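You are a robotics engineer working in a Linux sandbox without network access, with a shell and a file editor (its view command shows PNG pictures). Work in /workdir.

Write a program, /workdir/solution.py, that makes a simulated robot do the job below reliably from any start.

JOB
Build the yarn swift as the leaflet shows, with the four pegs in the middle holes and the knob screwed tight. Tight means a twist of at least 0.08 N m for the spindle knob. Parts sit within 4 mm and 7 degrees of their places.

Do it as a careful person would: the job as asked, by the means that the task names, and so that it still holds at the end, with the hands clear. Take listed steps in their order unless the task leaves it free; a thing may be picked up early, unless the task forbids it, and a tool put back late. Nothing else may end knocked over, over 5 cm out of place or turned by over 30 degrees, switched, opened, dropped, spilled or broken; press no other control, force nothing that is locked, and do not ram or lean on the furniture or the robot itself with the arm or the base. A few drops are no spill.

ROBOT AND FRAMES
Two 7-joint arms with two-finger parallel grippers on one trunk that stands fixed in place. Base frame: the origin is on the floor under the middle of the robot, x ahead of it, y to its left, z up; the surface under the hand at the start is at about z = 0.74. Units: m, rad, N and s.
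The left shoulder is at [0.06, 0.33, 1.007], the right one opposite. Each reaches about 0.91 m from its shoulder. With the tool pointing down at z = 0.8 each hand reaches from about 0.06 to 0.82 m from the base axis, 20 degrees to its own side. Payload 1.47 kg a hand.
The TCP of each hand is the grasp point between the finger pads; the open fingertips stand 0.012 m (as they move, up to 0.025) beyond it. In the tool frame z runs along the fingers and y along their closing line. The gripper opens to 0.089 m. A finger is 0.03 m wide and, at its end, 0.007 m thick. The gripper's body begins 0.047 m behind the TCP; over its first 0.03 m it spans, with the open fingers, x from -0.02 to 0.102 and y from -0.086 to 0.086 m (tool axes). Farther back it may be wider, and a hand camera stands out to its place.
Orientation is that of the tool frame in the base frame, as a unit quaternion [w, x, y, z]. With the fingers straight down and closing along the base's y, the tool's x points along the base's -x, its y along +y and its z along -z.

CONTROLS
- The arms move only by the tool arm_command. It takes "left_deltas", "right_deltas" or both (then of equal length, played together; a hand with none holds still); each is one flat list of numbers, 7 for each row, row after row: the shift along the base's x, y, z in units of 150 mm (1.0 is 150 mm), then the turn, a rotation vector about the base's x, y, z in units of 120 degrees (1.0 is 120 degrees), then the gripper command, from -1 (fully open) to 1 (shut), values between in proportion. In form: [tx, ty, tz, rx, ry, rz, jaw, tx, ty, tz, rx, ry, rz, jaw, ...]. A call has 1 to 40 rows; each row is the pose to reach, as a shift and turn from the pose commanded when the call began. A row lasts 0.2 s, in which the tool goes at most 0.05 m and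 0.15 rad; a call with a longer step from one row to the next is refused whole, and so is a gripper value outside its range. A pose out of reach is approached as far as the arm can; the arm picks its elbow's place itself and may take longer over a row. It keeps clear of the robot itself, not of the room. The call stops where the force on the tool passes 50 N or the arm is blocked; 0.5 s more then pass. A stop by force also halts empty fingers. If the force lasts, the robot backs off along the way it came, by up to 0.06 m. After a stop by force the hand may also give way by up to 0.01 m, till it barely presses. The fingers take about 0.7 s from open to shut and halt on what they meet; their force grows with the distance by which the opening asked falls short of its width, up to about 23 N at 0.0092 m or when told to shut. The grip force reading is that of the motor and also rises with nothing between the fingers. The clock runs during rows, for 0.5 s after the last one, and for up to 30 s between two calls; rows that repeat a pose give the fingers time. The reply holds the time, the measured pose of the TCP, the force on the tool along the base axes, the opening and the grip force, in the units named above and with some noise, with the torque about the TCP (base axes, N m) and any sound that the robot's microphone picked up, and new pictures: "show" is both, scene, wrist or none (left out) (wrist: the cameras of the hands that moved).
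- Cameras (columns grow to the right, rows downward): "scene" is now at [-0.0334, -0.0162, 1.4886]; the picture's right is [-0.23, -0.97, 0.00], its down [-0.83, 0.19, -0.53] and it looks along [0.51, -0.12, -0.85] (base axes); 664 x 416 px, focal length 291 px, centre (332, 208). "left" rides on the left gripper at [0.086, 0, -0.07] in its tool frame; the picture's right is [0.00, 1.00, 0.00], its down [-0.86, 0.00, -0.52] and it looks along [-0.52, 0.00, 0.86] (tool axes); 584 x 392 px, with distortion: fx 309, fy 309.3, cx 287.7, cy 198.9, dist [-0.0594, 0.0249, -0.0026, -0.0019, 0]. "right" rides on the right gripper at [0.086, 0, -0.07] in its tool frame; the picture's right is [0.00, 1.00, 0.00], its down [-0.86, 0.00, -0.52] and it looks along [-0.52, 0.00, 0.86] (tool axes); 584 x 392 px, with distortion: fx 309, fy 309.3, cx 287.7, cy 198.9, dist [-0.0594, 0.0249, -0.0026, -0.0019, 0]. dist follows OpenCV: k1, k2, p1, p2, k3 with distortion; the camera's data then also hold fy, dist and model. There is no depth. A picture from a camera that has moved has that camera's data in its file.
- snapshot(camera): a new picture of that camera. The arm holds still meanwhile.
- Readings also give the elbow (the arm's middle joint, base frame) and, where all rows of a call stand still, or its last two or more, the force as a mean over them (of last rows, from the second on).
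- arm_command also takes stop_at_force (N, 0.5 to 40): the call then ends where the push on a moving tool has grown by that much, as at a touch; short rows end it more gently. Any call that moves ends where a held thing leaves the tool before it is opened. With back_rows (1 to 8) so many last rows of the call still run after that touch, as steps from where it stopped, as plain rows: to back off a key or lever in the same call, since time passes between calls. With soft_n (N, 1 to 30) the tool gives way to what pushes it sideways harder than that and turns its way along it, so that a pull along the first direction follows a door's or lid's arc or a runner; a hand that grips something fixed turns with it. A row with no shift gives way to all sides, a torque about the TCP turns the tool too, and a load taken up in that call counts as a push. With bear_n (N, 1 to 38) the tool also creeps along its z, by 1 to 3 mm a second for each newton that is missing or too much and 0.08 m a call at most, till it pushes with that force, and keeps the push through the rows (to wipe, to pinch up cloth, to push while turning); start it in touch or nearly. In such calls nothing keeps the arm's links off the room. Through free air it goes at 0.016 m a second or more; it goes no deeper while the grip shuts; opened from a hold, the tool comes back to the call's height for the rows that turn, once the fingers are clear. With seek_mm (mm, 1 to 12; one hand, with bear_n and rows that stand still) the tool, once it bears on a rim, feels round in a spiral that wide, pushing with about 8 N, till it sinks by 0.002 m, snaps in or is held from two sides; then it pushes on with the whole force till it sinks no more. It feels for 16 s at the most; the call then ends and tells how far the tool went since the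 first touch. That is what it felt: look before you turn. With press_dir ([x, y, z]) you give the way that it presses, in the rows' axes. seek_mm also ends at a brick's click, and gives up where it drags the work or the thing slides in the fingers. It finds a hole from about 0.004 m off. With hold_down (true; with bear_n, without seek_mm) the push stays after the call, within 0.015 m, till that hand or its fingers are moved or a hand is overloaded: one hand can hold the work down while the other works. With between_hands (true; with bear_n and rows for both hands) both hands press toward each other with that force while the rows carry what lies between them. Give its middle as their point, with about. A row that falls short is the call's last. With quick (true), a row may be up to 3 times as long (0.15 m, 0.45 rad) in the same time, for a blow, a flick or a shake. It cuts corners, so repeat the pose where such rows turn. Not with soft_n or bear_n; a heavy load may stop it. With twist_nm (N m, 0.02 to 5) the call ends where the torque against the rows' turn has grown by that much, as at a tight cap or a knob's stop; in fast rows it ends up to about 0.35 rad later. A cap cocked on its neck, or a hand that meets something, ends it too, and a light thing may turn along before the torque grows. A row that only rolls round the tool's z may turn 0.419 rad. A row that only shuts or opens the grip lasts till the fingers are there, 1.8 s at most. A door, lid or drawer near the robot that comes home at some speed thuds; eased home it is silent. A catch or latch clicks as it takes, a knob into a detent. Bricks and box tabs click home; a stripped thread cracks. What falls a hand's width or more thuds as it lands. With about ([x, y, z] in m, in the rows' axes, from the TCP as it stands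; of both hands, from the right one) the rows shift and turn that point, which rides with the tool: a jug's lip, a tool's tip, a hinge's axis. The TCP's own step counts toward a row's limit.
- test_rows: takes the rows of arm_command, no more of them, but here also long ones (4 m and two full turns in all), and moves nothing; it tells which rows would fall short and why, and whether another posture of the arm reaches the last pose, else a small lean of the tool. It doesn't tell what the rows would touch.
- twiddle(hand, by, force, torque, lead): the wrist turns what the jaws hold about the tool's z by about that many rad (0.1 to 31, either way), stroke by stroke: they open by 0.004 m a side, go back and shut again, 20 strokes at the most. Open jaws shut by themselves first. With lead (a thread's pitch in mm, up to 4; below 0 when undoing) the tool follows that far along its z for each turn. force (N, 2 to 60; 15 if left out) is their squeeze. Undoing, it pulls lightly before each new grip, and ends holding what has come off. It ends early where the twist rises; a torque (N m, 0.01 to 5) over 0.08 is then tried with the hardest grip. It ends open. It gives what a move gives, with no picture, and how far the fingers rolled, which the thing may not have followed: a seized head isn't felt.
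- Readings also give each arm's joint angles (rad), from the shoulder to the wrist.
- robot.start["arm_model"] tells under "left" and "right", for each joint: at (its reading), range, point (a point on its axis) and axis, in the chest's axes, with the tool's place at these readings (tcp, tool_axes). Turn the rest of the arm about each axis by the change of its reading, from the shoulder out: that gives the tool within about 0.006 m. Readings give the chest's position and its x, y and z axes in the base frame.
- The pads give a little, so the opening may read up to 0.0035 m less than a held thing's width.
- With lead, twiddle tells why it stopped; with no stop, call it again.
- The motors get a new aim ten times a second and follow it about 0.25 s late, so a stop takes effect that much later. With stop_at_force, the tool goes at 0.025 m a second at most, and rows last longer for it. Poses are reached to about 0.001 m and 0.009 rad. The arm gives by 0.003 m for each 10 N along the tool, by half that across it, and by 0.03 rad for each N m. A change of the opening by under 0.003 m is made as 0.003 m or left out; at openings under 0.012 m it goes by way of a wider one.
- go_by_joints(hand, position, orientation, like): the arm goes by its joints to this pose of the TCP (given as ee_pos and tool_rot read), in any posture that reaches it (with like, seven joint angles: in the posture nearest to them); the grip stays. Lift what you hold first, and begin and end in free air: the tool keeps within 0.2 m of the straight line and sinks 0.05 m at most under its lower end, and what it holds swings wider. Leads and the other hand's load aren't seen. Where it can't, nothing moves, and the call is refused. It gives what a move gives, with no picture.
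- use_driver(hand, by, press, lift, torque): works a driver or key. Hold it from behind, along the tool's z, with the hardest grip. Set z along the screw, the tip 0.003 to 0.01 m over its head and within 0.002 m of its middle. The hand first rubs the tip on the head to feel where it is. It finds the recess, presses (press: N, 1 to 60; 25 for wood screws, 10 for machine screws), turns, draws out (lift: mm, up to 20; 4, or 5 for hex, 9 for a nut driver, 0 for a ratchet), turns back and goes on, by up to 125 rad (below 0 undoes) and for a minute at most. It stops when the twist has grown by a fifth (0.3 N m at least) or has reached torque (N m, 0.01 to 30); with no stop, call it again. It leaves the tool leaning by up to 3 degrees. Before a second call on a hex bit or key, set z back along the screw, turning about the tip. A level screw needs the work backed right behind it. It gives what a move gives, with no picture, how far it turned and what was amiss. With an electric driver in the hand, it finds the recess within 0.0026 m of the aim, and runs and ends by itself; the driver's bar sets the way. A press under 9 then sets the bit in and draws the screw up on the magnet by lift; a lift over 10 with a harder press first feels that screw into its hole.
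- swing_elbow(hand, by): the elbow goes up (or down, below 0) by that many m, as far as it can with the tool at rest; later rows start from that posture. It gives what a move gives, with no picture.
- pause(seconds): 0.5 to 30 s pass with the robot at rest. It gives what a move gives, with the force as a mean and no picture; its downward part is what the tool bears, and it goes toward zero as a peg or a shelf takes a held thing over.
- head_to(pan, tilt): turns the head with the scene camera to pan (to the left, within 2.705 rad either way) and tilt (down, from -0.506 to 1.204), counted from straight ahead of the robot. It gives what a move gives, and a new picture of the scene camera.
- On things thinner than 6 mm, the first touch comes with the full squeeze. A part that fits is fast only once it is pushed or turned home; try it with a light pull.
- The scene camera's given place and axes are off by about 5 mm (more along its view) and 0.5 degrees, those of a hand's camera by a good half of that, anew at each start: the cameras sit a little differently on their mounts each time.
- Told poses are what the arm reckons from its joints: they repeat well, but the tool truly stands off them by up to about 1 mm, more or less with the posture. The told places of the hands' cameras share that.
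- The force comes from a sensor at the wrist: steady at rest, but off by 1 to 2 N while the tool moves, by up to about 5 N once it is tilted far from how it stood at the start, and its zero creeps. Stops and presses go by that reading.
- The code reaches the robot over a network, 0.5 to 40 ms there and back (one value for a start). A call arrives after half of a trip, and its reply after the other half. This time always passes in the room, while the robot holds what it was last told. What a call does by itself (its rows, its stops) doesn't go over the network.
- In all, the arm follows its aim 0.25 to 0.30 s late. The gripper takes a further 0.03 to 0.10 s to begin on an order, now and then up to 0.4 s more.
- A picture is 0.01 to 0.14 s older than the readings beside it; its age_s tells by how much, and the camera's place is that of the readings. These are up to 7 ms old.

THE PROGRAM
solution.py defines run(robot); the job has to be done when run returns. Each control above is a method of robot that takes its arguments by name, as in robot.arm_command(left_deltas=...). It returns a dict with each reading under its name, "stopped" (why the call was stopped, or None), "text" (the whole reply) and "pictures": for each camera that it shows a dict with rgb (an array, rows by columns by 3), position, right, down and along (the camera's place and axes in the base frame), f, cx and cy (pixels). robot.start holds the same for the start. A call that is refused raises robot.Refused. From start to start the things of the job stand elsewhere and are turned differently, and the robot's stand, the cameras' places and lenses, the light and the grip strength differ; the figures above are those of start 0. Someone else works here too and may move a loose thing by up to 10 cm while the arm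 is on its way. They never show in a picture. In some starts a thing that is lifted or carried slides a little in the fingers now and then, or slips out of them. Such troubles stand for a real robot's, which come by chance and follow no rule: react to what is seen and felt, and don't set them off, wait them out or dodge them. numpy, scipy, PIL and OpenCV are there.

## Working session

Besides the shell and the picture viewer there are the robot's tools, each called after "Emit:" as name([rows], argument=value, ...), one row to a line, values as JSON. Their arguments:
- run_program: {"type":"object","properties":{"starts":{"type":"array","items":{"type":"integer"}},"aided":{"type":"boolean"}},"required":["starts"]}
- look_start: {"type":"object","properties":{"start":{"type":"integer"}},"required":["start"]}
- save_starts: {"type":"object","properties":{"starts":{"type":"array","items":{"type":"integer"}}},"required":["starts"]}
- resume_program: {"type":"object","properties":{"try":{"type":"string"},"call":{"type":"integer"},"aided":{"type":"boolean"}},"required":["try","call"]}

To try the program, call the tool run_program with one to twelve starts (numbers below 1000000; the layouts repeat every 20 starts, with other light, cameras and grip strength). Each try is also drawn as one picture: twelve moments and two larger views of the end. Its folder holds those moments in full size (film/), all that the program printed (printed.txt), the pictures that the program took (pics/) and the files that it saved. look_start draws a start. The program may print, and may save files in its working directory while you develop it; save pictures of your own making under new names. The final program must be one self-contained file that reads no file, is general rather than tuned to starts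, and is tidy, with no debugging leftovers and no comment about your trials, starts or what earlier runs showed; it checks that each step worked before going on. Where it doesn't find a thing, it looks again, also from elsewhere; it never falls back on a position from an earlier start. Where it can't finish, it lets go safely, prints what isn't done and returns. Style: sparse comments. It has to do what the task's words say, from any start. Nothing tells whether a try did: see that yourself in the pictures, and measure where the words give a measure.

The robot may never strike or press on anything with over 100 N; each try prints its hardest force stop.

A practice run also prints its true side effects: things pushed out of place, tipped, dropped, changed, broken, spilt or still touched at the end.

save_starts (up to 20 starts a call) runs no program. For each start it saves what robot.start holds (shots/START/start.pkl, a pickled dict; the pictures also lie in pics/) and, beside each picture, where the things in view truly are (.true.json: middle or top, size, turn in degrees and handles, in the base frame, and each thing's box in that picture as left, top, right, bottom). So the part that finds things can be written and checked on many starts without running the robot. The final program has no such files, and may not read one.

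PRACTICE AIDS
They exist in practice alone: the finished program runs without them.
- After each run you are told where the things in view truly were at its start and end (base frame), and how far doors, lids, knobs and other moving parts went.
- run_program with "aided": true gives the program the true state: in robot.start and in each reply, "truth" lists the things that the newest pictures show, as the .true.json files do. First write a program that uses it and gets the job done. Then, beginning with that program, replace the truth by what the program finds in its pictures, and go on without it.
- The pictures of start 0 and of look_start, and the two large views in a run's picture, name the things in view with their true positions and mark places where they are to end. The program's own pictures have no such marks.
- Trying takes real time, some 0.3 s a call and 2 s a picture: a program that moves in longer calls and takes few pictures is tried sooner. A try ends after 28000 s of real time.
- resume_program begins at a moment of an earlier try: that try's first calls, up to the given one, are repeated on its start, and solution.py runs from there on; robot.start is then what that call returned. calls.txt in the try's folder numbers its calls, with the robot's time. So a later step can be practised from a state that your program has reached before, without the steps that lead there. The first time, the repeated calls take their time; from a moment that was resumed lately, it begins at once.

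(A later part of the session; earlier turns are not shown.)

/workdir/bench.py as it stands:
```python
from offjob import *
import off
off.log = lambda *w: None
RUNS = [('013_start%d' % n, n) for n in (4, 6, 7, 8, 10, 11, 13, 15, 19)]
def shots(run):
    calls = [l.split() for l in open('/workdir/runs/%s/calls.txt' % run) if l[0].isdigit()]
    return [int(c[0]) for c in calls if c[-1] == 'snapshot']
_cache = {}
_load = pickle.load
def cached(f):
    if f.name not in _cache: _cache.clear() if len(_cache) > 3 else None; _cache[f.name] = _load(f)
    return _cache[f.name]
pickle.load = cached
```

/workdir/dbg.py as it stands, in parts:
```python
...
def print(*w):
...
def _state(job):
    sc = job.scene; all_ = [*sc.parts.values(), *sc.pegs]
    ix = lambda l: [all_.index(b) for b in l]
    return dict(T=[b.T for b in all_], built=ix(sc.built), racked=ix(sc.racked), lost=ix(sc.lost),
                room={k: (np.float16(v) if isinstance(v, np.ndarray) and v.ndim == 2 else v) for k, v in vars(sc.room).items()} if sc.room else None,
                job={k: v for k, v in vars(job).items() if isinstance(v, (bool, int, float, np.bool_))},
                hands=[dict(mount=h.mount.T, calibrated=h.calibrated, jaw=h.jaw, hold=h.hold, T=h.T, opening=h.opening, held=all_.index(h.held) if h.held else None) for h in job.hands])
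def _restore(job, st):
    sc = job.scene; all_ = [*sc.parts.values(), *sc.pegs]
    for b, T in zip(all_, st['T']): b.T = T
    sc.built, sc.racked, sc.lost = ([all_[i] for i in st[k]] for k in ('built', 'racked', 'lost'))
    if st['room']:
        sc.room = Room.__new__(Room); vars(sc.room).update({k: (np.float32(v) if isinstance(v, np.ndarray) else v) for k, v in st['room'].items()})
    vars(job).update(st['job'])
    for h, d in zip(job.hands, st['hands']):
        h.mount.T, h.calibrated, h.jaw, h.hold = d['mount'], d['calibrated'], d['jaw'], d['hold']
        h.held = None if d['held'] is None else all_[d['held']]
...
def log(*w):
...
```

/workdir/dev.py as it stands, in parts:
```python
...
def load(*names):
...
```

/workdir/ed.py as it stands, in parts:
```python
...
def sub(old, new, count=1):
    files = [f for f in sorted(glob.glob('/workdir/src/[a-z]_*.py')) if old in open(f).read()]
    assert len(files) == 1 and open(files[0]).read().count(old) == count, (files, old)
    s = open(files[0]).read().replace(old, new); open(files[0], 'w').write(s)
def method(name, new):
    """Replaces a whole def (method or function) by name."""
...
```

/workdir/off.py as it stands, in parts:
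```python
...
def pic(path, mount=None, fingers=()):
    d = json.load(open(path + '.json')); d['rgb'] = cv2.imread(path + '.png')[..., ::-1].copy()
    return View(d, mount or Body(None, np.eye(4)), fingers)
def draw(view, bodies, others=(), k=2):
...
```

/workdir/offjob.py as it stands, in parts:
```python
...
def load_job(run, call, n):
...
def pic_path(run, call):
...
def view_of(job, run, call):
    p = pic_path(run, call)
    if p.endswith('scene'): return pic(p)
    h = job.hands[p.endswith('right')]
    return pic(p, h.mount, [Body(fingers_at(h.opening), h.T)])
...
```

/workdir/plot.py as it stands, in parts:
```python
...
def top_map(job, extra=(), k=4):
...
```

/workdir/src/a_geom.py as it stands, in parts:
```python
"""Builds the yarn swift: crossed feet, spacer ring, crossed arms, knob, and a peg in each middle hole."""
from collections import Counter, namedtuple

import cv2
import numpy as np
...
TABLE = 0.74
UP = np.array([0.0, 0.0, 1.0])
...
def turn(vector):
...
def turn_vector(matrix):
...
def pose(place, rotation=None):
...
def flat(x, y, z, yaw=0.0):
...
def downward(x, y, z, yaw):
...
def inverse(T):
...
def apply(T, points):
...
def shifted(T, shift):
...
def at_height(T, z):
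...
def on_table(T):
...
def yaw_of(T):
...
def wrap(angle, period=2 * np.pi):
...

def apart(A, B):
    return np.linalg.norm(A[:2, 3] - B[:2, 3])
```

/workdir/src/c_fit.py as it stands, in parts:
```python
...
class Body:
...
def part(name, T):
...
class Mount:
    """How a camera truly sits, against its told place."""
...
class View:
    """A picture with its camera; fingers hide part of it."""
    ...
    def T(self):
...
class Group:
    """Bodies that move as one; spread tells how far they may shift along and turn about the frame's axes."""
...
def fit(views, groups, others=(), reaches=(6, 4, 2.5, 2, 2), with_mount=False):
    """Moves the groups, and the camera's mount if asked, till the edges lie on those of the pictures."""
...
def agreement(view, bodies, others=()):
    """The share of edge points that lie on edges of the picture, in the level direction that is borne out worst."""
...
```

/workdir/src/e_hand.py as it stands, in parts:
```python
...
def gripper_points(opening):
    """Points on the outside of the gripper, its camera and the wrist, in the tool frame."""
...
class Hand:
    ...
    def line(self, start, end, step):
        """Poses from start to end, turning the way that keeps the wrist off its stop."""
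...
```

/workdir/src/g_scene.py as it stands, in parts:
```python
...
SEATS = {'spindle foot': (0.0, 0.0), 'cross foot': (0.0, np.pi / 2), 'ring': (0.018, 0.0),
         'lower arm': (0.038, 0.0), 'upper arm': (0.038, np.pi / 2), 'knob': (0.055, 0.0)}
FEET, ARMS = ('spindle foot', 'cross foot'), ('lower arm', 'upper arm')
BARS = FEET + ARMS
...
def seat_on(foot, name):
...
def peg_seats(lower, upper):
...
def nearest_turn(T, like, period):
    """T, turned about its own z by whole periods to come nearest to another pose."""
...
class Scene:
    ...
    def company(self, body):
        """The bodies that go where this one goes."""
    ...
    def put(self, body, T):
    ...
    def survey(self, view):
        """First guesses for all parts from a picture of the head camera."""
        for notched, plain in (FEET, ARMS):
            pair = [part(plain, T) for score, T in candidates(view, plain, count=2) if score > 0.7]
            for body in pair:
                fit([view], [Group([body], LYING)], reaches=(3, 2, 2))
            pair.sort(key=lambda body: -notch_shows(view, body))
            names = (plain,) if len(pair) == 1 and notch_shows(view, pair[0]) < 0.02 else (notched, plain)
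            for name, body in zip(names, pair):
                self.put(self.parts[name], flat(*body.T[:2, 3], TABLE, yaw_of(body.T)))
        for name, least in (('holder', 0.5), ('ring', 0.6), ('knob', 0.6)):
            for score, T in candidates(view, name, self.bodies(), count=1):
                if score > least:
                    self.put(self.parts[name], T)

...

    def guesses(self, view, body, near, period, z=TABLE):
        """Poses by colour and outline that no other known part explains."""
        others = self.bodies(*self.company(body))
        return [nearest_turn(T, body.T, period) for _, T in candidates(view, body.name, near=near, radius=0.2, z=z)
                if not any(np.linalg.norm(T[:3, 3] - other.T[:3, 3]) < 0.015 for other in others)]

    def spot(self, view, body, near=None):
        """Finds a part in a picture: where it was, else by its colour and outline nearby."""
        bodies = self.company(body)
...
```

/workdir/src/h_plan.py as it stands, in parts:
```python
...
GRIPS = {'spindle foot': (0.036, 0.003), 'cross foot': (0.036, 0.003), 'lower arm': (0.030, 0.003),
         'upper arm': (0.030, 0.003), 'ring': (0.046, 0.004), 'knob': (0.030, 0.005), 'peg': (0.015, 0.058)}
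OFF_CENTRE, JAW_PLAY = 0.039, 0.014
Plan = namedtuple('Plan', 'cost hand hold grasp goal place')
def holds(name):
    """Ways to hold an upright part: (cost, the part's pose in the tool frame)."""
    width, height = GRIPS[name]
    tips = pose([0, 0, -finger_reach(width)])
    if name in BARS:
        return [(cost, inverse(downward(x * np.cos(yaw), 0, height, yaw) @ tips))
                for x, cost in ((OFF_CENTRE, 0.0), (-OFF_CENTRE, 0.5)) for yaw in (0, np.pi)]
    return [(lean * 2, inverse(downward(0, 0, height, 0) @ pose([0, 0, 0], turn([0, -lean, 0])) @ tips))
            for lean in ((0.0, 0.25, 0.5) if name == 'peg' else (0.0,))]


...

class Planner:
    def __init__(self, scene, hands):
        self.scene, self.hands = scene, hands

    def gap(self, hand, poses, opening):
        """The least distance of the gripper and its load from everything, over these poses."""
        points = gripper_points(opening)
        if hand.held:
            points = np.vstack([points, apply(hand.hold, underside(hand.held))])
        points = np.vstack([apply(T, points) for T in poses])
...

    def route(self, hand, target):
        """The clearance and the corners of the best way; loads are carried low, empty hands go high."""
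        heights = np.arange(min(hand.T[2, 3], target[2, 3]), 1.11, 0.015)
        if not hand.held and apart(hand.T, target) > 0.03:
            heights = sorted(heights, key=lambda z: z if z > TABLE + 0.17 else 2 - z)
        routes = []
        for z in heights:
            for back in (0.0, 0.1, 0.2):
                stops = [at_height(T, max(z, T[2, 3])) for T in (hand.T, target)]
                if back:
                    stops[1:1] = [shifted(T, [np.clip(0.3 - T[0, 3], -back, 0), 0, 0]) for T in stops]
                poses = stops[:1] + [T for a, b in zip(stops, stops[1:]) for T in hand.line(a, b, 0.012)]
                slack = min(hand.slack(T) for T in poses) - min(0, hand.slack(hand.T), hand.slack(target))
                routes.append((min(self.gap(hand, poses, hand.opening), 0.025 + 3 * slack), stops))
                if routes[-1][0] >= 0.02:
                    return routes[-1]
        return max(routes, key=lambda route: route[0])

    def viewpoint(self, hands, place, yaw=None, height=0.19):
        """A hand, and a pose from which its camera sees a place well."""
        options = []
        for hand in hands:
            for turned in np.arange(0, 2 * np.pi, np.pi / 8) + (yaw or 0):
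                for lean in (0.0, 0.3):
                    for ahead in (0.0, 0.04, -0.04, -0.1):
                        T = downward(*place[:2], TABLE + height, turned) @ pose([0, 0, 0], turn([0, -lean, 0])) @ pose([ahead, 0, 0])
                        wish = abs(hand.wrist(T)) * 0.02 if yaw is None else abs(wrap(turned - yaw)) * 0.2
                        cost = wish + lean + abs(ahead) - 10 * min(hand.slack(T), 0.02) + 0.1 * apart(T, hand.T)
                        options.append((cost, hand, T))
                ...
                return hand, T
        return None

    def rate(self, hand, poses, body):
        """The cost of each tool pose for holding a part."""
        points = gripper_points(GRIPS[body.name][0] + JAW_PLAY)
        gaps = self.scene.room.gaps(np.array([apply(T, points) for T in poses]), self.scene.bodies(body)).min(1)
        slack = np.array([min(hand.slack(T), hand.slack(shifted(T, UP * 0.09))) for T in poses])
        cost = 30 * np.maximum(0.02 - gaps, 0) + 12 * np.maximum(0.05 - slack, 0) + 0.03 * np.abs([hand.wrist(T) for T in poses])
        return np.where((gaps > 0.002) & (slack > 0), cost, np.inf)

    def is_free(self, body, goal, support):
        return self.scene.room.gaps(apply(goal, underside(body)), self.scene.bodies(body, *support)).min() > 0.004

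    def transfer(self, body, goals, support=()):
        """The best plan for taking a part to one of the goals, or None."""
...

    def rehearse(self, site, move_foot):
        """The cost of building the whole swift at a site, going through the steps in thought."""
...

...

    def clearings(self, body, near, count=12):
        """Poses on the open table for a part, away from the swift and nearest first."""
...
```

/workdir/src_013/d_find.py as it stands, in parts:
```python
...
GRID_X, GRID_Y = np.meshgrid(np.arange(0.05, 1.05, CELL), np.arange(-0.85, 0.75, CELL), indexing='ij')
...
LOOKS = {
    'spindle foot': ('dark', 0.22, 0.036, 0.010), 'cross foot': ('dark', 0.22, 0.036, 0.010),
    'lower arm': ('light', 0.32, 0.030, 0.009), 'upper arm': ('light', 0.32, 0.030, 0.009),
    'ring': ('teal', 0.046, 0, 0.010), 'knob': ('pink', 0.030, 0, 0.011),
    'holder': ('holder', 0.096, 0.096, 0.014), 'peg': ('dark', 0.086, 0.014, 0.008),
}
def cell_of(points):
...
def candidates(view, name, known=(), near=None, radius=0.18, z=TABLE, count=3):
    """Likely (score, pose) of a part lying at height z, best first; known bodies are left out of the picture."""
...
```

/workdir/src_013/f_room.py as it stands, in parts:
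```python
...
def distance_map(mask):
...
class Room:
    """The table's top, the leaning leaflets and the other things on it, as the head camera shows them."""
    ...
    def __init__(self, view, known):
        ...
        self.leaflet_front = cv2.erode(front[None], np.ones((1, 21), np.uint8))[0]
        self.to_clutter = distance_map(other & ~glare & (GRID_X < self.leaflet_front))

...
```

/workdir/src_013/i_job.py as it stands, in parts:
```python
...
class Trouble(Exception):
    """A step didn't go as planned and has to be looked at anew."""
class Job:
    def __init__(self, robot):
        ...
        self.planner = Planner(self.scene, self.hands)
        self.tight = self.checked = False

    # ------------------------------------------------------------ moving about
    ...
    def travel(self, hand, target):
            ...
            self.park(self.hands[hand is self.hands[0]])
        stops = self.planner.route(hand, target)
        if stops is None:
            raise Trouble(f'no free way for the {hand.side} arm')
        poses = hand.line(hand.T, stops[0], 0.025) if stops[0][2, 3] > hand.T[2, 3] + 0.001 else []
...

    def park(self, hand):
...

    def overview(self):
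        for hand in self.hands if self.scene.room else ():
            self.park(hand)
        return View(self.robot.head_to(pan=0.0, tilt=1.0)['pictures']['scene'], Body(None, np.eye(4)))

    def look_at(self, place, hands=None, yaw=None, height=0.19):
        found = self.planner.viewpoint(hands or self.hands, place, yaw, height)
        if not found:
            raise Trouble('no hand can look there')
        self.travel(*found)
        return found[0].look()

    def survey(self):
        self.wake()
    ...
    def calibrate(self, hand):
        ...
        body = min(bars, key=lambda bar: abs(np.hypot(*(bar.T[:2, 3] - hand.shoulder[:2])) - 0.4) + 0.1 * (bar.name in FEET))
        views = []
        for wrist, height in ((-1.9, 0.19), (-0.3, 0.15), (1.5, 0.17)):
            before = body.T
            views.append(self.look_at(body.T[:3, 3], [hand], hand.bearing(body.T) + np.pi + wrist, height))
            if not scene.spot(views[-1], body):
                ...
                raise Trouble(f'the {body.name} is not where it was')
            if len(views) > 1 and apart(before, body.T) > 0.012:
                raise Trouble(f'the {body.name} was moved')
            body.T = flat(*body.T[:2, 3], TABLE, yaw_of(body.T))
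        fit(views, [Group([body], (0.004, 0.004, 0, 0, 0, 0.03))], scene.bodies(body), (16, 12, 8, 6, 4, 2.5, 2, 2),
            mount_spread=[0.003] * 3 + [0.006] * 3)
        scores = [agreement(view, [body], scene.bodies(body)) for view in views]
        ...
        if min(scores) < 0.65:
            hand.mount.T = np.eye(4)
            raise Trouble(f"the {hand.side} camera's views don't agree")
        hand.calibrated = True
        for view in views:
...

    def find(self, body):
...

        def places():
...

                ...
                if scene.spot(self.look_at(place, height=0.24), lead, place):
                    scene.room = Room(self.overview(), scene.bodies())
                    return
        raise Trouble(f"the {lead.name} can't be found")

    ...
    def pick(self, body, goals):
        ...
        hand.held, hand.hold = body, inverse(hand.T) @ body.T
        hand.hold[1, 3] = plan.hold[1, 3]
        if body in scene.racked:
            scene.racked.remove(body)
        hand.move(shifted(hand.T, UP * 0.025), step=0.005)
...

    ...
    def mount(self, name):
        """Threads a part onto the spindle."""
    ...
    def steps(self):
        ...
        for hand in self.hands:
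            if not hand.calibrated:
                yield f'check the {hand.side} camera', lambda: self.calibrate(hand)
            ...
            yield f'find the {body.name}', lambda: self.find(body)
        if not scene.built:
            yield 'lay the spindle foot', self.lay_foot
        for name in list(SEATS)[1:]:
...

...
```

```bash
cd /workdir; python3 - <<'EOF'
import sys; sys.path.insert(0,'/workdir')
from ed import *
method('route','''
    def route(self, hand, target):
        """The clearance and the corners of the best way; loads are carried low, empty hands go high."""
        lowest = min(hand.T[2, 3], target[2, 3], 1.1)
        ways = [(z, back) for back in (0.0, 0.1, 0.2) for z in np.arange(lowest, 1.11, 0.015)]
        if not hand.held and apart(hand.T, target) > 0.03:
            ways.sort(key=lambda way: max(TABLE + 0.17 - way[0], 0))
        routes = []
        for z, back in ways:
            stops = [at_height(T, max(z, T[2, 3])) for T in (hand.T, target)]
            if back:
                stops[1:1] = [shifted(T, [np.clip(0.3 - T[0, 3], -back, 0), 0, 0]) for T in stops]
            poses = stops[:1] + [T for a, b in zip(stops, stops[1:]) for T in hand.line(a, b, 0.012)]
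            slack = min(hand.slack(T) for T in poses) - min(0, hand.slack(hand.T), hand.slack(target))
            routes.append((min(self.gap(hand, poses, hand.opening), 0.025 + 3 * slack), stops))
            if routes[-1][0] >= 0.02:
                break
        return max(routes, key=lambda route: route[0])
''')
sub("@ pose([0, 0, 0], turn([0, -lean, 0])) @ pose([ahead, 0, 0])","@ pose([0, 0, 0], turn([0, lean, 0])) @ pose([ahead, 0, 0])")
sub('''        stops = self.planner.route(hand, target)
        if stops is None:
''','''        gap, stops = self.planner.route(hand, target)
        if gap < 0.003 and target is not hand.rest:
''')
sub('''        self.tight = self.checked = False
''','''        self.head = Mount()
        self.tight = self.checked = False
''')
method('overview','''
    def overview(self):
        for hand in self.hands if self.scene.room else ():
            self.park(hand)
        return View(self.robot.head_to(pan=0.0, tilt=1.0)['pictures']['scene'], self.head)

    def map_room(self):
        """Maps the free space anew, with the head camera set true by the parts whose places are known."""
        view, bodies = self.overview(), self.scene.bodies()
        fit([view], [Group(bodies, np.zeros(6))], reaches=(5, 4, 3, 2, 2), with_mount=True)
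        log('head', self.head.T[:3, 3] * 1000, np.degrees(turn_vector(self.head.T[:3, :3])))
        self.scene.room, self.head.sure = Room(view, bodies), True
''')
sub("                    scene.room = Room(self.overview(), scene.bodies())\n                    return","                    return self.map_room()")
sub('''apart(before, body.T) > 0.012:
                raise Trouble(f'the {body.name} was moved')
            body.T = flat(*body.T[:2, 3], TABLE, yaw_of(body.T))
''','''apart(before, body.T) > 0.025:
                raise Trouble(f'the {body.name} was moved')
''')
sub(''', (16, 12, 8, 6, 4, 2.5, 2, 2),
            mount_spread=[0.003] * 3 + [0.006] * 3)''',''', (20, 16, 12, 8, 6, 4, 2.5, 2, 2), True)''')
sub("hand.calibrated = True","hand.mount.sure = True")
sub("if not hand.calibrated:","if not hand.mount.sure:")
sub("body.T = flat(*body.T[:2, 3], TABLE, yaw_of(body.T))\n            self.scene.lose","body.T = on_table(body.T)\n            self.scene.lose")
sub("self.put(self.parts[name], flat(*body.T[:2, 3], TABLE, yaw_of(body.T)))","self.put(self.parts[name], on_table(body.T))")
sub('''        hand.hold[1, 3] = plan.hold[1, 3]
''','''        hand.hold[1, 3] = plan.hold[1, 3]
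        hand.taken = inverse(hand.view.told) @ hand.T @ hand.hold
''')
sub("        self.to_clutter = distance_map(other & ~glare & (GRID_X < self.leaflet_front))",
"""        clutter = np.uint8(other & ~glare & (GRID_X < self.leaflet_front))
        self.to_clutter = distance_map(cv2.morphologyEx(clutter, cv2.MORPH_OPEN, np.ones((3, 3), np.uint8)) > 0)""")
sub('''        if not scene.built:
            yield 'lay''','''        if not self.head.sure:
            yield 'map the free space', self.map_room
        if not scene.built:
            yield 'lay''')
EOF
python3 - <<'EOF'
import re
s=open('/workdir/dbg.py').read()
s=s.replace("calibrated=h.calibrated,","calibrated=h.mount.sure, taken=h.taken, missed=list(h.missed),")
s=s.replace("h.mount.T, h.calibrated, h.jaw, h.hold = d['mount'], d['calibrated'], d['jaw'], d['hold']","h.mount.T, h.mount.sure, h.jaw, h.hold, h.taken = d['mount'], d['calibrated'], d['jaw'], d['hold'], d.get('taken')")
s=s.replace("    return dict(T=","    return dict(head=(job.head.T, job.head.sure), T=")
s=s.replace("    vars(job).update(st['job'])","    vars(job).update(st['job']); job.head.T, job.head.sure = st.get('head', (np.eye(4), False))")
open('/workdir/dbg.py','w').write(s)
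s=open('/workdir/offjob.py').read()
s=s.replace("h.mount.T, h.calibrated,","h.taken = d.get('taken'); h.mount.T, h.mount.sure,")
s=s.replace("    vars(job).update(st['job'])","    vars(job).update(st['job']); job.head.T, job.head.sure = st.get('head', (np.eye(4), False))")
s=s.replace("return pic(p)\n","return pic(p, job.head)\n")
open('/workdir/offjob.py','w').write(s)
s=open('/workdir/off.py').read()
s=s.replace("mount or Body(None, np.eye(4))","mount or Mount()")
open('/workdir/off.py','w').write(s)
EOF
cat > t12.py <<'EOF'
from bench import *
rng=np.random.default_rng(0)
for run,n in RUNS:
    cs=shots(run); st=pickle.load(open('runs/%s/states.pkl'%run,'rb'))
    final=st[max(st)]
    for side in (0,1):
        calls=[c for c in cs[:12] if pic_path(run,c).endswith(('left','right')[side]) and not st[c]['hands'][side]['calibrated'] or st[c]['hands'][side]['calibrated'] and c<26 and pic_path(run,c).endswith(('left','right')[side])]
        calls=[c for c in calls if c<=min(k for k in st if st[k]['hands'][side]['calibrated'])][-3:]
        ok=[]
        for trial in range(4):
            job=load_job(run,calls[0],n); sc=job.scene; hand=job.hands[side]
            err=pose(rng.normal(size=3)*[0.003,0.003,0.007],turn(rng.normal(size=3)*0.006)); truth=final['hands'][side]['mount']
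            views=[]
            for c in calls:
                j2=load_job(run,c,n); v=view_of(j2,run,c); v.told=v.told@truth@inverse(err); v.mount=hand.mount; views.append(v)
            body=min((sc.parts[b] for b in BARS[1:]),key=lambda b:sum(apart(b.T,v.fingers[0].T) for v in views))
            good=True; d=0
            for k,v in enumerate(views):
                b=body.T; good&=sc.spot(v,body); d=max(d,apart(b,body.T)*(k>0))
            fit(views,[Group([body],(0.004,0.004,0,0,0,0.03))],sc.bodies(body),(20,16,12,8,6,4,2.5,2,2),True)
            s=min(agreement(v,[body],sc.bodies(body)) for v in views)
            ok.append((int(good),round(d*1000),round(s,2),round(np.linalg.norm(err[:3,3])*1000),round(np.linalg.norm((hand.mount.T-err)[:3,3])*1000,1)))
        print(n,side,calls,[tuple(float(x) for x in o) for o in ok])
EOF
python3 t12.py
```

```text
4 0 [7, 9, 11] [(1.0, 3.0, 0.96, 5.0, 0.5), (1.0, 5.0, 0.96, 7.0, 0.5), (0.0, 18.0, 0.97, 11.0, 0.3), (1.0, 1.0, 0.95, 3.0, 0.9)]
4 1 [14, 16, 18] [(1.0, 4.0, 0.96, 6.0, 0.4), (1.0, 5.0, 0.96, 3.0, 0.1), (1.0, 5.0, 0.96, 6.0, 0.9), (1.0, 12.0, 0.96, 5.0, 0.3)]
6 0 [7, 9, 11] [(1.0, 13.0, 0.97, 7.0, 0.4), (1.0, 9.0, 0.97, 5.0, 0.2), (1.0, 6.0, 0.97, 13.0, 0.5), (1.0, 15.0, 0.0, 8.0, 18.6)]
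6 1 [14, 16, 18] [(1.0, 11.0, 0.94, 13.0, 1.1), (1.0, 11.0, 0.94, 6.0, 0.3), (1.0, 7.0, 0.94, 6.0, 0.7), (1.0, 6.0, 0.94, 6.0, 0.4)]
7 0 [7, 9, 11] [(1.0, 7.0, 0.97, 10.0, 0.4), (1.0, 4.0, 0.97, 7.0, 0.5), (1.0, 11.0, 0.97, 8.0, 0.2), (1.0, 6.0, 0.97, 10.0, 0.3)]
7 1 [14, 16, 18] [(1.0, 7.0, 0.92, 4.0, 0.6), (1.0, 9.0, 0.92, 6.0, 0.7), (1.0, 6.0, 0.92, 4.0, 0.9), (1.0, 12.0, 0.92, 8.0, 0.6)]
8 0 [7, 9, 11] [(1.0, 12.0, 0.97, 13.0, 0.8), (1.0, 4.0, 0.97, 6.0, 0.4), (1.0, 3.0, 0.97, 8.0, 0.4), (1.0, 10.0, 0.97, 13.0, 0.5)]
8 1 [19, 21, 23] [(1.0, 14.0, 0.95, 9.0, 0.3), (1.0, 12.0, 0.95, 10.0, 0.8), (1.0, 2.0, 0.95, 5.0, 0.7), (1.0, 11.0, 0.95, 5.0, 0.4)]
10 0 [7, 9, 11] [(1.0, 6.0, 0.92, 4.0, 0.6), (1.0, 5.0, 0.93, 5.0, 0.7), (1.0, 4.0, 0.96, 3.0, 0.7), (1.0, 4.0, 0.95, 9.0, 0.5)]
10 1 [14, 16, 18] [(1.0, 13.0, 0.92, 6.0, 1.3), (1.0, 3.0, 0.92, 4.0, 0.9), (1.0, 5.0, 0.92, 6.0, 1.0), (1.0, 19.0, 0.92, 13.0, 1.3)]
11 0 [7, 9, 11] [(0.0, 14.0, 0.97, 7.0, 0.4), (1.0, 11.0, 0.97, 8.0, 0.1), (1.0, 4.0, 0.97, 7.0, 0.4), (1.0, 9.0, 0.97, 9.0, 0.2)]
11 1 [14, 16, 18] [(1.0, 4.0, 0.92, 5.0, 0.4), (1.0, 11.0, 0.92, 10.0, 1.2), (1.0, 13.0, 0.92, 9.0, 0.3), (1.0, 19.0, 0.92, 21.0, 0.6)]
13 0 [7, 9, 11] [(1.0, 1.0, 0.9, 9.0, 0.2), (1.0, 7.0, 0.88, 4.0, 0.7), (1.0, 15.0, 0.04, 6.0, 21.0), (1.0, 3.0, 0.88, 2.0, 0.1)]
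13 1 [14, 16, 18] [(1.0, 4.0, 0.94, 9.0, 0.7), (1.0, 9.0, 0.94, 4.0, 0.5), (1.0, 6.0, 0.94, 4.0, 0.2), (1.0, 3.0, 0.94, 6.0, 0.1)]
15 0 [7, 9, 11] [(1.0, 6.0, 0.97, 9.0, 0.6), (1.0, 7.0, 0.97, 5.0, 0.4), (1.0, 13.0, 0.97, 12.0, 0.4), (1.0, 10.0, 0.97, 5.0, 0.3)]
15 1 [14, 16, 18] [(1.0, 17.0, 0.92, 10.0, 0.2), (1.0, 8.0, 0.92, 6.0, 0.3), (1.0, 6.0, 0.92, 9.0, 0.3), (1.0, 2.0, 0.92, 8.0, 0.9)]
19 0 [7, 9, 11] [(1.0, 9.0, 0.97, 7.0, 0.4), (1.0, 5.0, 0.97, 3.0, 0.3), (1.0, 8.0, 0.97, 6.0, 0.6), (1.0, 9.0, 0.97, 12.0, 0.7)]
19 1 [14, 16, 18] [(1.0, 4.0, 0.92, 1.0, 1.3), (1.0, 4.0, 0.92, 4.0, 0.7), (1.0, 13.0, 0.92, 10.0, 1.1), (1.0, 8.0, 0.92, 8.0, 1.3)]
```

```bash
cd /workdir; python3 - <<'EOF'
s=open('/workdir/t12.py').read()
s=s.replace("good=True; d=0","good=True; d=0; P=[]").replace("*(k>0))\n","*(k>0)); P.append(body.T[:3,3])\n").replace("            fit(views","            body.T=pose(np.mean(P,0),body.T[:3,:3])\n            fit(views")
s=s.replace("print(n,side,calls,[tuple(float(x) for x in o) for o in ok])","[print(n,side,calls,tuple(float(x) for x in o)) for o in ok if not o[0] or o[2]<0.8]").replace("range(4)","range(8)")
open('/workdir/t12.py','w').write(s)
EOF
python3 t12.py
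```

```text
4 0 [7, 9, 11] (0.0, 18.0, 0.97, 11.0, 0.3)
4 0 [7, 9, 11] (0.0, 15.0, 0.97, 5.0, 0.2)
6 0 [7, 9, 11] (0.0, 15.0, 0.97, 8.0, 0.5)
13 0 [7, 9, 11] (0.0, 16.0, 0.88, 6.0, 0.3)
13 0 [7, 9, 11] (0.0, 22.0, 0.88, 14.0, 0.3)
```

```bash
cd /workdir; python3 - <<'EOF'
s=open('/workdir/t12.py').read()
s=s.replace("b=body.T; good&=sc.spot(v,body);","b=body.T; g=sc.spot(v,body); good&=g; g or (print(body.name, k, b[:3,3], [(round(x,2),T[:3,3],yaw_of(T)) for x,T in candidates(v,body.name,near=b[:3,3],radius=0.2)], yaw_of(b)), cv2.imwrite('v/c%d.png'%n, draw(v,[body],k=1)));")
s=s.replace("for run,n in RUNS:","for run,n in RUNS[:2]+RUNS[6:7]:")
open('/workdir/t12b.py','w').write(s)
EOF
python3 t12b.py; python3 mont.py v/a.png 2 1 v/c4.png v/c6.png v/c13.png
```

```text
upper arm 1 [0.421 0.199 0.74 ] [(0.59, array([0.435, 0.187, 0.74 ]), np.float64(0.05)), (0.33, array([0.343, 0.372, 0.74 ]), np.float64(2.15))] 0.05642846349522411
upper arm 1 [0.429 0.184 0.74 ] [(0.65, array([0.415, 0.195, 0.74 ]), np.float64(0.05))] 0.06297618966396945
4 0 [7, 9, 11] (0.0, 18.0, 0.97, 11.0, 0.3)
4 0 [7, 9, 11] (0.0, 15.0, 0.97, 5.0, 0.2)
upper arm 1 [0.538 0.15  0.74 ] [(0.63, array([0.535, 0.145, 0.74 ]), np.float64(2.95)), (0.53, array([0.545, 0.055, 0.74 ]), np.float64(3.1)), (0.3, array([0.408, 0.145, 0.74 ]), np.float64(-0.0))] 2.9763407651058333
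6 0 [7, 9, 11] (0.0, 15.0, 0.97, 8.0, 0.5)[ WARN:0@0.017] global loadsave.cpp:275 findDecoder imread_('v/c13.png'): can't open/read file: check file path/integrity
Traceback (most recent call last):
  File "/workdir/mont.py", line 16, in <module>
    mont(sys.argv[4:],sys.argv[1],int(sys.argv[2]),float(sys.argv[3]))
    ~~~~^^^^^^^^^^^^^^^^^^^^^^^^^^^^^^^^^^^^^^^^^^^^^^^^^^^^^^^^^^^^^^
  File "/workdir/mont.py", line 7, in mont
    im=cv2.resize(im,None,fx=scale,fy=scale,interpolation=cv2.INTER_CUBIC if scale>1 else cv2.INTER_AREA)
cv2.error: OpenCV(4.12.0) /io/opencv/modules/imgproc/src/resize.cpp:4208: error: (-215:Assertion failed) !ssize.empty() in function 'resize'
```

View /workdir/v/a.png

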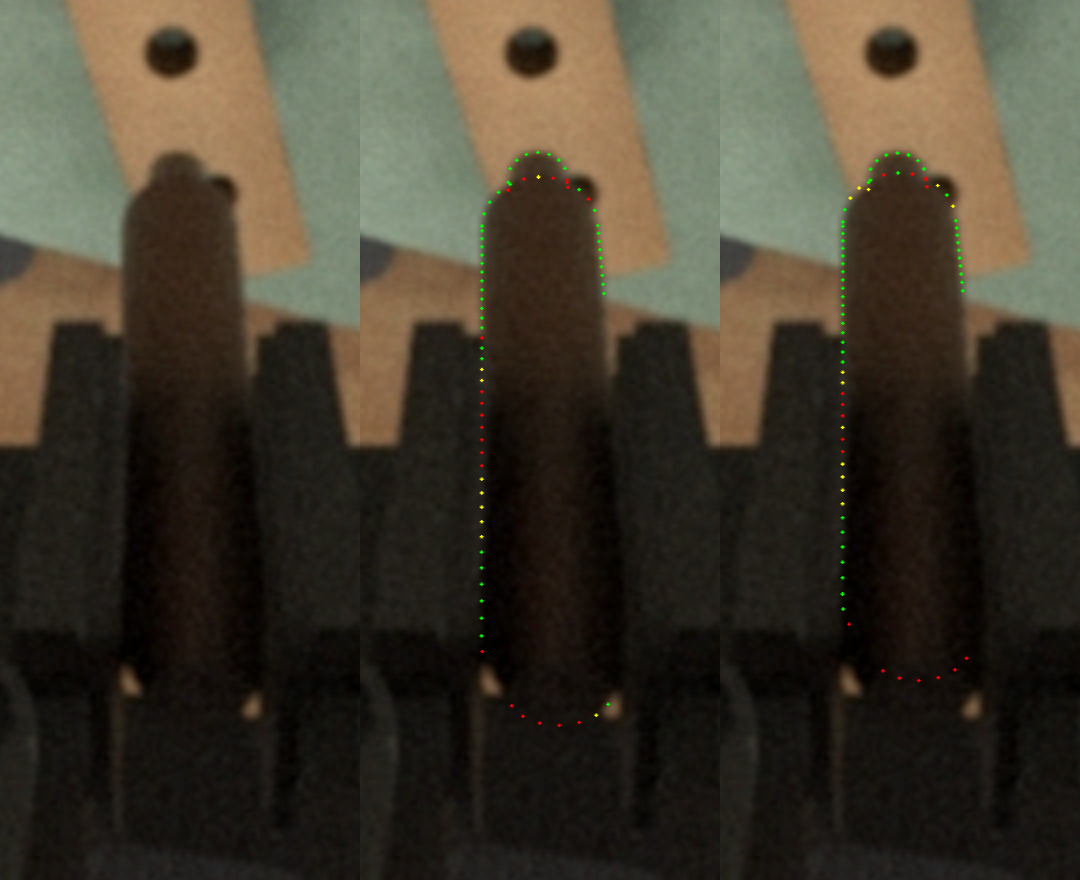

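```bash
cd /workdir; python3 - <<'EOF'
import sys; sys.path.insert(0,'/workdir')
from ed import *
method('guesses','''
    def guesses(self, view, body, near, period, z=TABLE):
        """Poses by colour and outline that no other known part explains."""
        others = self.bodies(*self.company(body))
        found = [nearest_turn(T, body.T, period) for _, T in candidates(view, body.name, near=near, radius=0.2, z=z)
                 if not any(np.linalg.norm(T[:3, 3] - other.T[:3, 3]) < 0.015 for other in others)]
        return [T @ pose([along, 0, 0]) for along in ((0, 0.012, -0.012) if body.name in BARS else (0,)) for T in found]
''')
sub('''        views = []
        for wrist, height in ((-1.9, 0.19), (-0.3, 0.15), (1.5, 0.17)):
            before = body.T
''','''        views, places = [], []
        for wrist, height in ((-1.9, 0.19), (-0.3, 0.15), (1.5, 0.17)):
''')
sub('''            if len(views) > 1 and apart(before, body.T) > 0.025:
                raise Trouble(f'the {body.name} was moved')
''','''            places.append(body.T[:3, 3])
        body.T = pose(np.mean(places, 0), body.T[:3, :3])
''')
sub('''            hand.mount.T = np.eye(4)
''','''            hand.mount.T, body.T = np.eye(4), pose(places[-1], body.T[:3, :3])
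''')
EOF
python3 t12.py; cat > t13.py <<'EOF'
from plot import *
st=pickle.load(open('runs/013_start11/states.pkl','rb')); print(sorted(st)[:14])
job=load_job('013_start11',18,11)
a=top_map(job); b=cv2.imread(pic_path('013_start11',5)+'.png')
cv2.imwrite('v/a.png',np.hstack([cv2.resize(a,None,fx=700/a.shape[0],fy=700/a.shape[0],interpolation=cv2.INTER_AREA)[:,200:-100], cv2.resize(b[40:390,130:580],None,fx=2,fy=2)]))
EOF
python3 t13.py;  grep -v "track" runs/013_start11/log.txt | head -40
```

```text
[0, 5, 7, 9, 11, 14, 16, 18, 22, 24, 27, 29, 32, 34]
#0 0s step look over the table
#5 12s step check the left camera
#11 29s cal [ 0.18 -1.19  0.78] [0.29 0.25 0.18] [0.98 0.97 0.97]
#11 29s step check the right camera
#18 47s cal [-0.05  0.95 -5.16] [0.09 0.18 0.12] [0.95 0.92 0.95]
#18 47s step lay the spindle foot
#18 47s site 28914 0.47 0.06 50.0 0.008 0.064 0.053 2.264 24.281
#18 47s site 28923 0.47 0.06 140.0 0.008 0.077 0.053 2.264 24.309
#18 47s plan spindle foot 0.084 left [0.57 0.06 0.77] 1.609 0.001
#24 63s plan spindle foot 0.084 left [0.57 0.06 0.77] 1.608 0.001
#29 70s plan spindle foot 0.084 left [0.57 0.06 0.77] 1.608 0.002
#34 76s plan spindle foot 0.084 left [0.57 0.06 0.77] 1.608 0.002
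#39 83s plan spindle foot 0.084 left [0.57 0.06 0.77] 1.607 0.003
#50 96s hold spindle foot 0.816 [37.87  0.3  27.44] [-0.07  0.    0.09]
#52 99s hold spindle foot 0.735 [38.07 -0.07 27.57] [-0.01  0.33 -0.01]
#58 112s step put the cross foot on
#58 112s plan cross foot 0.45 left [ 0.43 -0.15  0.77] 3.123 0.001
#69 125s hold cross foot 0.842 [38.46  0.3  27.2 ] [0.01 0.15 0.04]
#71 129s hold cross foot 0.842 [38.62  0.41 27.17] [0.03 0.03 0.01]
#71 129s miss [-0.22  0.27 24.16] [0.06 0.06 0.27]
#73 131s hold cross foot 0.842 [38.61  0.46 27.21] [-0.   -0.1  -0.02]
#73 131s miss [-0.31 -0.34 -0.53] [ 0.05  0.13 -0.29]
#76 142s lowered 0.458 [-0.5  0.5  0.5] True
#80 147s seated cross foot [0.32 0.41 0.72] 0.41 0.032
#80 147s step put the ring on
#80 PRINT put the ring on: no way to take the ring
#80 147s step let go
#80 147s step put the ring on
#80 PRINT put the ring on: no way to take the ring
#80 147s step let go
#80 147s step put the ring on
#80 PRINT put the ring on: no way to take the ring
#80 147s step let go
#80 147s step put the ring on
#80 PRINT put the ring on: no way to take the ring
#80 147s step let go
#80 147s step put the ring on
#80 PRINT put the ring on: no way to take the ring
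#80 147s step let go
#80 147s step put the ring on
```

View /workdir/v/a.png

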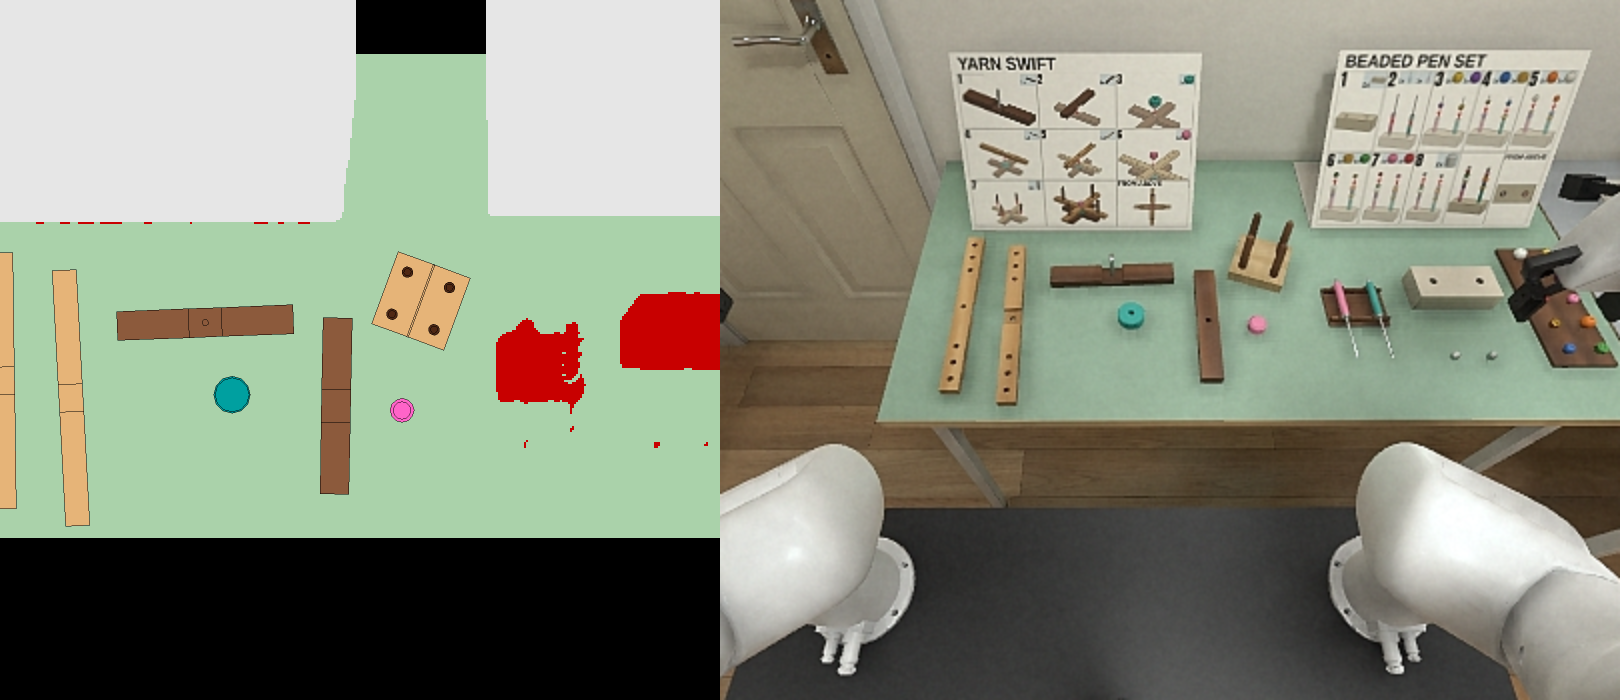

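```bash
cd /workdir; python3 - <<'EOF'
import sys; sys.path.insert(0,'/workdir')
from ed import *
sub("""        self.to_clutter = distance_map(cv2.morphologyEx(clutter, cv2.MORPH_OPEN, np.ones((3, 3), np.uint8)) > 0)""",
"""        solid = cv2.morphologyEx(clutter, cv2.MORPH_OPEN, np.ones((3, 3), np.uint8))
        self.to_clutter = distance_map(np.where(distance_map(parts) < 0.02, solid, clutter) > 0)""")
sub('''def apart(A, B):
    return np.linalg.norm(A[:2, 3] - B[:2, 3])
''','''def apart(A, B):
    return np.linalg.norm(A[:2, 3] - B[:2, 3])


def cheapest(options):
    """The option whose first item, its cost, is least."""
    return min(options, key=lambda option: option[0])
''')
sub('''        return [(cost, inverse(downward(x * np.cos(yaw), 0, height, yaw) @ tips))
                for x, cost in ((OFF_CENTRE, 0.0), (-OFF_CENTRE, 0.5)) for yaw in (0, np.pi)]
''','''        return [(cost + 0.5 * (side < 0), inverse(downward(side * x * np.cos(yaw), 0, height, yaw) @ tips))
                for x, cost in ((0.039, 0.0), (0.062, 0.8), (0.09, 1.5)) for side in (1, -1) for yaw in (0, np.pi)]
''')
sub("OFF_CENTRE, JAW_PLAY = 0.039, 0.014","JAW_PLAY = 0.014")
method('rate','''
    def rate(self, hand, poses, body):
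        """The cost of each tool pose for holding a part."""
        outline = gripper_points(GRIPS[body.name][0] + JAW_PLAY)
        points = np.array([apply(T, outline) for T in poses])
        gaps = self.scene.room.gaps(points, self.scene.bodies(body)).min(1)
        slack = np.array([min(hand.slack(T), hand.slack(shifted(T, UP * 0.09))) for T in poses])
        cost = (30 * np.maximum(0.02 - gaps, 0) + 150 * np.maximum(0.008 - gaps, 0) + 12 * np.maximum(0.05 - slack, 0)
                + 0.03 * np.abs([hand.wrist(T) for T in poses]))
        return np.where((gaps > 0.002) & (slack > 0) & (points[..., 2].min(1) > TABLE), cost, np.inf)
''')
method('rehearse','''
    def cost(self, body, goals, support=()):
        plan = self.transfer(body, goals, support)
        return plan.cost if plan else 20

    def rehearse(self, site, in_the_way):
        """Goes through the whole job in thought; gives its cost, and the moves that come before the building."""
        scene, foot = self.scene, self.scene.parts['spindle foot']
        before = [(body, body.T) for body in scene.bodies()]
        total, moves, placed = 0.0, [], [foot]
        for body in in_the_way:
            plan = self.transfer(body, self.clearings(body, site, 3))
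            total += plan.cost if plan else np.inf
            if plan:
                body.T = plan.place
                moves.append((body, plan.place))
        if site is not foot.T:
            total += self.cost(foot, [site])
            foot.T = site
            moves.append((foot, site))
        steps = [(scene.parts[name], seat_on(site, name)) for name in list(SEATS)[1:]]
        for body, goal in steps + list(zip(scene.pegs, peg_seats(*(seat_on(site, name) for name in ARMS)))):
            total += self.cost(body, [goal], placed)
            body.T = goal
            placed.append(body)
        for body, T in before:
            body.T = T
        return total, moves
''')
method('site','''
    def gap_map(self, bodies, height=0.0):
        return self.scene.room.gaps(np.dstack([GRID_X, GRID_Y, np.full(GRID_X.shape, TABLE + height)]), bodies)

    def sites(self, in_the_way):
        """Places to build at if some loose parts are set aside, each with a cost for how cramped it is."""
        scene = self.scene
        foot, holder = scene.parts['spindle foot'], scene.parts['holder']
        x, y, yaw = (np.r_[now, a.ravel()] for now, a in zip((*foot.T[:2, 3], yaw_of(foot.T)), np.meshgrid(
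            np.arange(0.25, 0.68, 0.01), np.arange(-0.3, 0.35, 0.01), np.arange(0, np.pi, np.pi / 18))))

        def along(field, half, *turns):
            return np.min([least_along(field, x, y, yaw + a, half) for a in turns], 0)

        def near(name):
            return self.gap_map([body for body in scene.bodies(*in_the_way) if body.name == name])

        low = np.minimum(self.gap_map(scene.bodies(foot, scene.parts['cross foot'], *in_the_way)), scene.room.to_edge)
        tall = self.gap_map([holder, *scene.pegs], 0.038)
        feet = np.minimum(along(np.minimum(low, near('cross foot')), 0.1, 0), along(low, 0.1, np.pi / 2)) - 0.021
        arms = np.minimum(along(np.minimum(tall, near('knob')), 0.15, 0, np.pi / 2), along(near('upper arm'), 0.15, 0)) - 0.018
        creep = along(tall, 0.15, -0.2, -0.4, np.pi / 2 - 0.2, np.pi / 2 - 0.4) - 0.018
        sweep = tall[cell_of(np.stack([x, y], 1))] - 0.16
        reach = [np.hypot(x - hand.shoulder[0], y - hand.shoulder[1]) for hand in self.hands]
        cost = (40 * np.maximum(0.035 - feet, 0) + 25 * np.maximum(0.04 - arms, 0) + 25 * np.maximum(0.025 - creep, 0)
                + 5 * np.maximum(0.02 - sweep, 0) + 10 * np.maximum(reach[0] - 0.58, 0) + 10 * np.maximum(reach[1] - 0.52, 0)
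                + 0.3 * np.hypot(x - x[0], y - y[0]) + 0.7 + sum(0.8 + 0.5 * (body.name in BARS) for body in in_the_way))
        cost[0] -= 0.7
        cost[(feet < 0.008) | (arms < 0.008)] = np.inf
        sites = []
        while len(sites) < 5 and np.isfinite(cost[k := cost.argmin()]):
            sites.append((cost[k], flat(x[k], y[k], TABLE, yaw[k]) if k else foot.T, in_the_way))
            cost[(np.hypot(x - x[k], y - y[k]) < 0.025) & (np.abs(wrap(yaw - yaw[k], np.pi)) < 0.2)] = np.inf
        return sites

    def preparations(self):
        """The moves, as (part, pose), that leave the spindle foot at a good place with room round it."""
        loose = [self.scene.parts[name] for name in list(SEATS)[1:]]
        choices = [(), *((body,) for body in loose), *combinations(loose, 2)]
        sites = sorted((site for in_the_way in choices for site in self.sites(in_the_way)), key=lambda site: site[0])
        options = [(np.inf, [])]
        for count, (cost, site, in_the_way) in enumerate(sites):
            best = cheapest(options)[0]
            if cost + 1.5 > best or count > 8 and best < 20:
                break
            total, moves = self.rehearse(site, in_the_way)
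            options.append((cost + total, moves))
            log('site', site[:2, 3] * 1000, np.degrees(yaw_of(site)), [b.name for b in in_the_way], len(moves), cost, cost + total)
        return cheapest(options)[1]
''')
method('clearings','''
    def clearings(self, body, site, count):
        """Poses on the open table for a part, near to it and out of the way of a swift at the site."""
        scene = self.scene
        x, y, yaw = (a.ravel() for a in np.meshgrid(np.arange(0.2, 0.7, 0.02), np.arange(-0.4, 0.5, 0.02), np.arange(0, np.pi, np.pi / 12)))
        swift = [] if body.name == 'spindle foot' else [part(name, seat_on(site, name)) for name in ARMS]
        field = np.minimum(self.gap_map(scene.bodies(body) + swift), scene.room.to_edge + 0.02)
        if body.name == 'peg':
            field = np.minimum(field, np.hypot(GRID_X - site[0, 3], GRID_Y - site[1, 3]) - 0.16)
        _, length, width, _ = LOOKS[body.name]
        gap = least_along(field, x, y, yaw, (length - width) / 2 * (body.name in BARS)) - GRIPS[body.name][0] / 2
        cost = 30 * np.maximum(0.045 - gap, 0) + np.hypot(x - body.T[0, 3], y - body.T[1, 3]) + np.hypot(x - site[0, 3], y - site[1, 3])
        cost[(gap < 0.01) | (least_along(scene.room.to_edge, x, y, yaw, length / 2) < 0.01)] = np.inf
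        poses = []
        while len(poses) < count and np.isfinite(cost[k := cost.argmin()]):
            poses.append(flat(x[k], y[k], TABLE, yaw[k]))
            cost[np.hypot(x - x[k], y - y[k]) < 0.04] = np.inf
        return poses

    def way_clearing(self, body, goals):
        """A loose part, perhaps the body itself, and where to put it so that the body can be taken to a goal."""
        scene, options = self.scene, [(20, None, None)]
        for other in scene.bodies(*scene.built, *scene.company(scene.parts['holder'])):
            before = other.T
            for T in self.clearings(other, scene.parts['spindle foot'].T, 10 if other is body else 3):
                first, other.T = self.cost(other, [T]), T
                options.append((first + self.cost(body, goals, scene.built), other, T))
                other.T = before
        return cheapest(options)[1:]
''')
sub('''class Planner:
''','''def least_along(field, x, y, yaw, half):
    """The least value of a map along each of many lines."""
    t = np.linspace(-half, half, 15)[:, None]
    return field[cell_of(np.dstack([x + t * np.cos(yaw), y + t * np.sin(yaw)]))].min(0)


class Planner:
''')
sub("from collections import Counter, namedtuple\n","from collections import Counter, namedtuple\nfrom itertools import combinations\n")
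EOF
cat > t14.py <<'EOF'
from plot import *
import time
for run,c,n in (('013_start11',18,11),('013_start4',18,4)):
    job=load_job(run,c,n); t=time.time()
    moves=job.planner.preparations(); print([(b.name,T[:2,3]) for b,T in moves], time.time()-t)
EOF
python3 t14.py
```

```text
site [470. -10.] 10.0 ['ring'] 2 1.5312138258751542 4.294977214271203
site [470. -10.] 29.999999999999996 ['ring'] 2 1.5312138258751542 4.266720169718105
site [470. -10.] 150.0 ['ring'] 2 1.5312138258751542 4.267490790352089
site [470. -10.] 169.99999999999997 ['ring'] 2 1.5312138258751542 4.298399559861354
site [450.  10.] 29.999999999999996 ['ring'] 2 1.5361961955761885 4.27079804885622
site [470.  60.] 50.0 [] 1 2.263518188057322 24.719735537322062
site [470.  60.] 140.0 [] 1 2.263518188057322 24.7483234770739
site [480. -30.] 10.0 ['ring', 'knob'] 3 2.3305979913288053 5.097498263025463
site [480. -30.] 160.0 ['ring', 'knob'] 3 2.3305979913288053 5.0923529250105295
[('ring', array([0.36, 0.02])), ('spindle foot', array([ 0.47, -0.01]))] 24.977654218673706
site [380.  10.] 29.999999999999996 [] 1 1.4730624529175949 4.381234887874769
site [380.  40.] 29.999999999999996 [] 1 1.481656198582033 4.323640128347286
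site [370. -10.] 130.0 [] 1 1.725034172660494 4.499779673929864
site [380. -20.] 29.999999999999996 [] 1 1.7436567482206253 4.5293229941672735
site [ 370. -140.] 140.0 [] 1 1.7840825534150184 4.555866435627091
site [390. -90.] 40.0 ['lower arm'] 2 2.01415997752187 4.858421479136789
site [390. -90.] 130.0 ['lower arm'] 2 2.01415997752187 4.80460459875169
site [400. -90.] 150.0 ['lower arm'] 2 2.017147738264975 4.837741861785794
site [390. -60.] 40.0 ['lower arm'] 2 2.017516113029798 4.84405393107018
[('spindle foot', array([0.38, 0.04]))] 19.488224983215332
```

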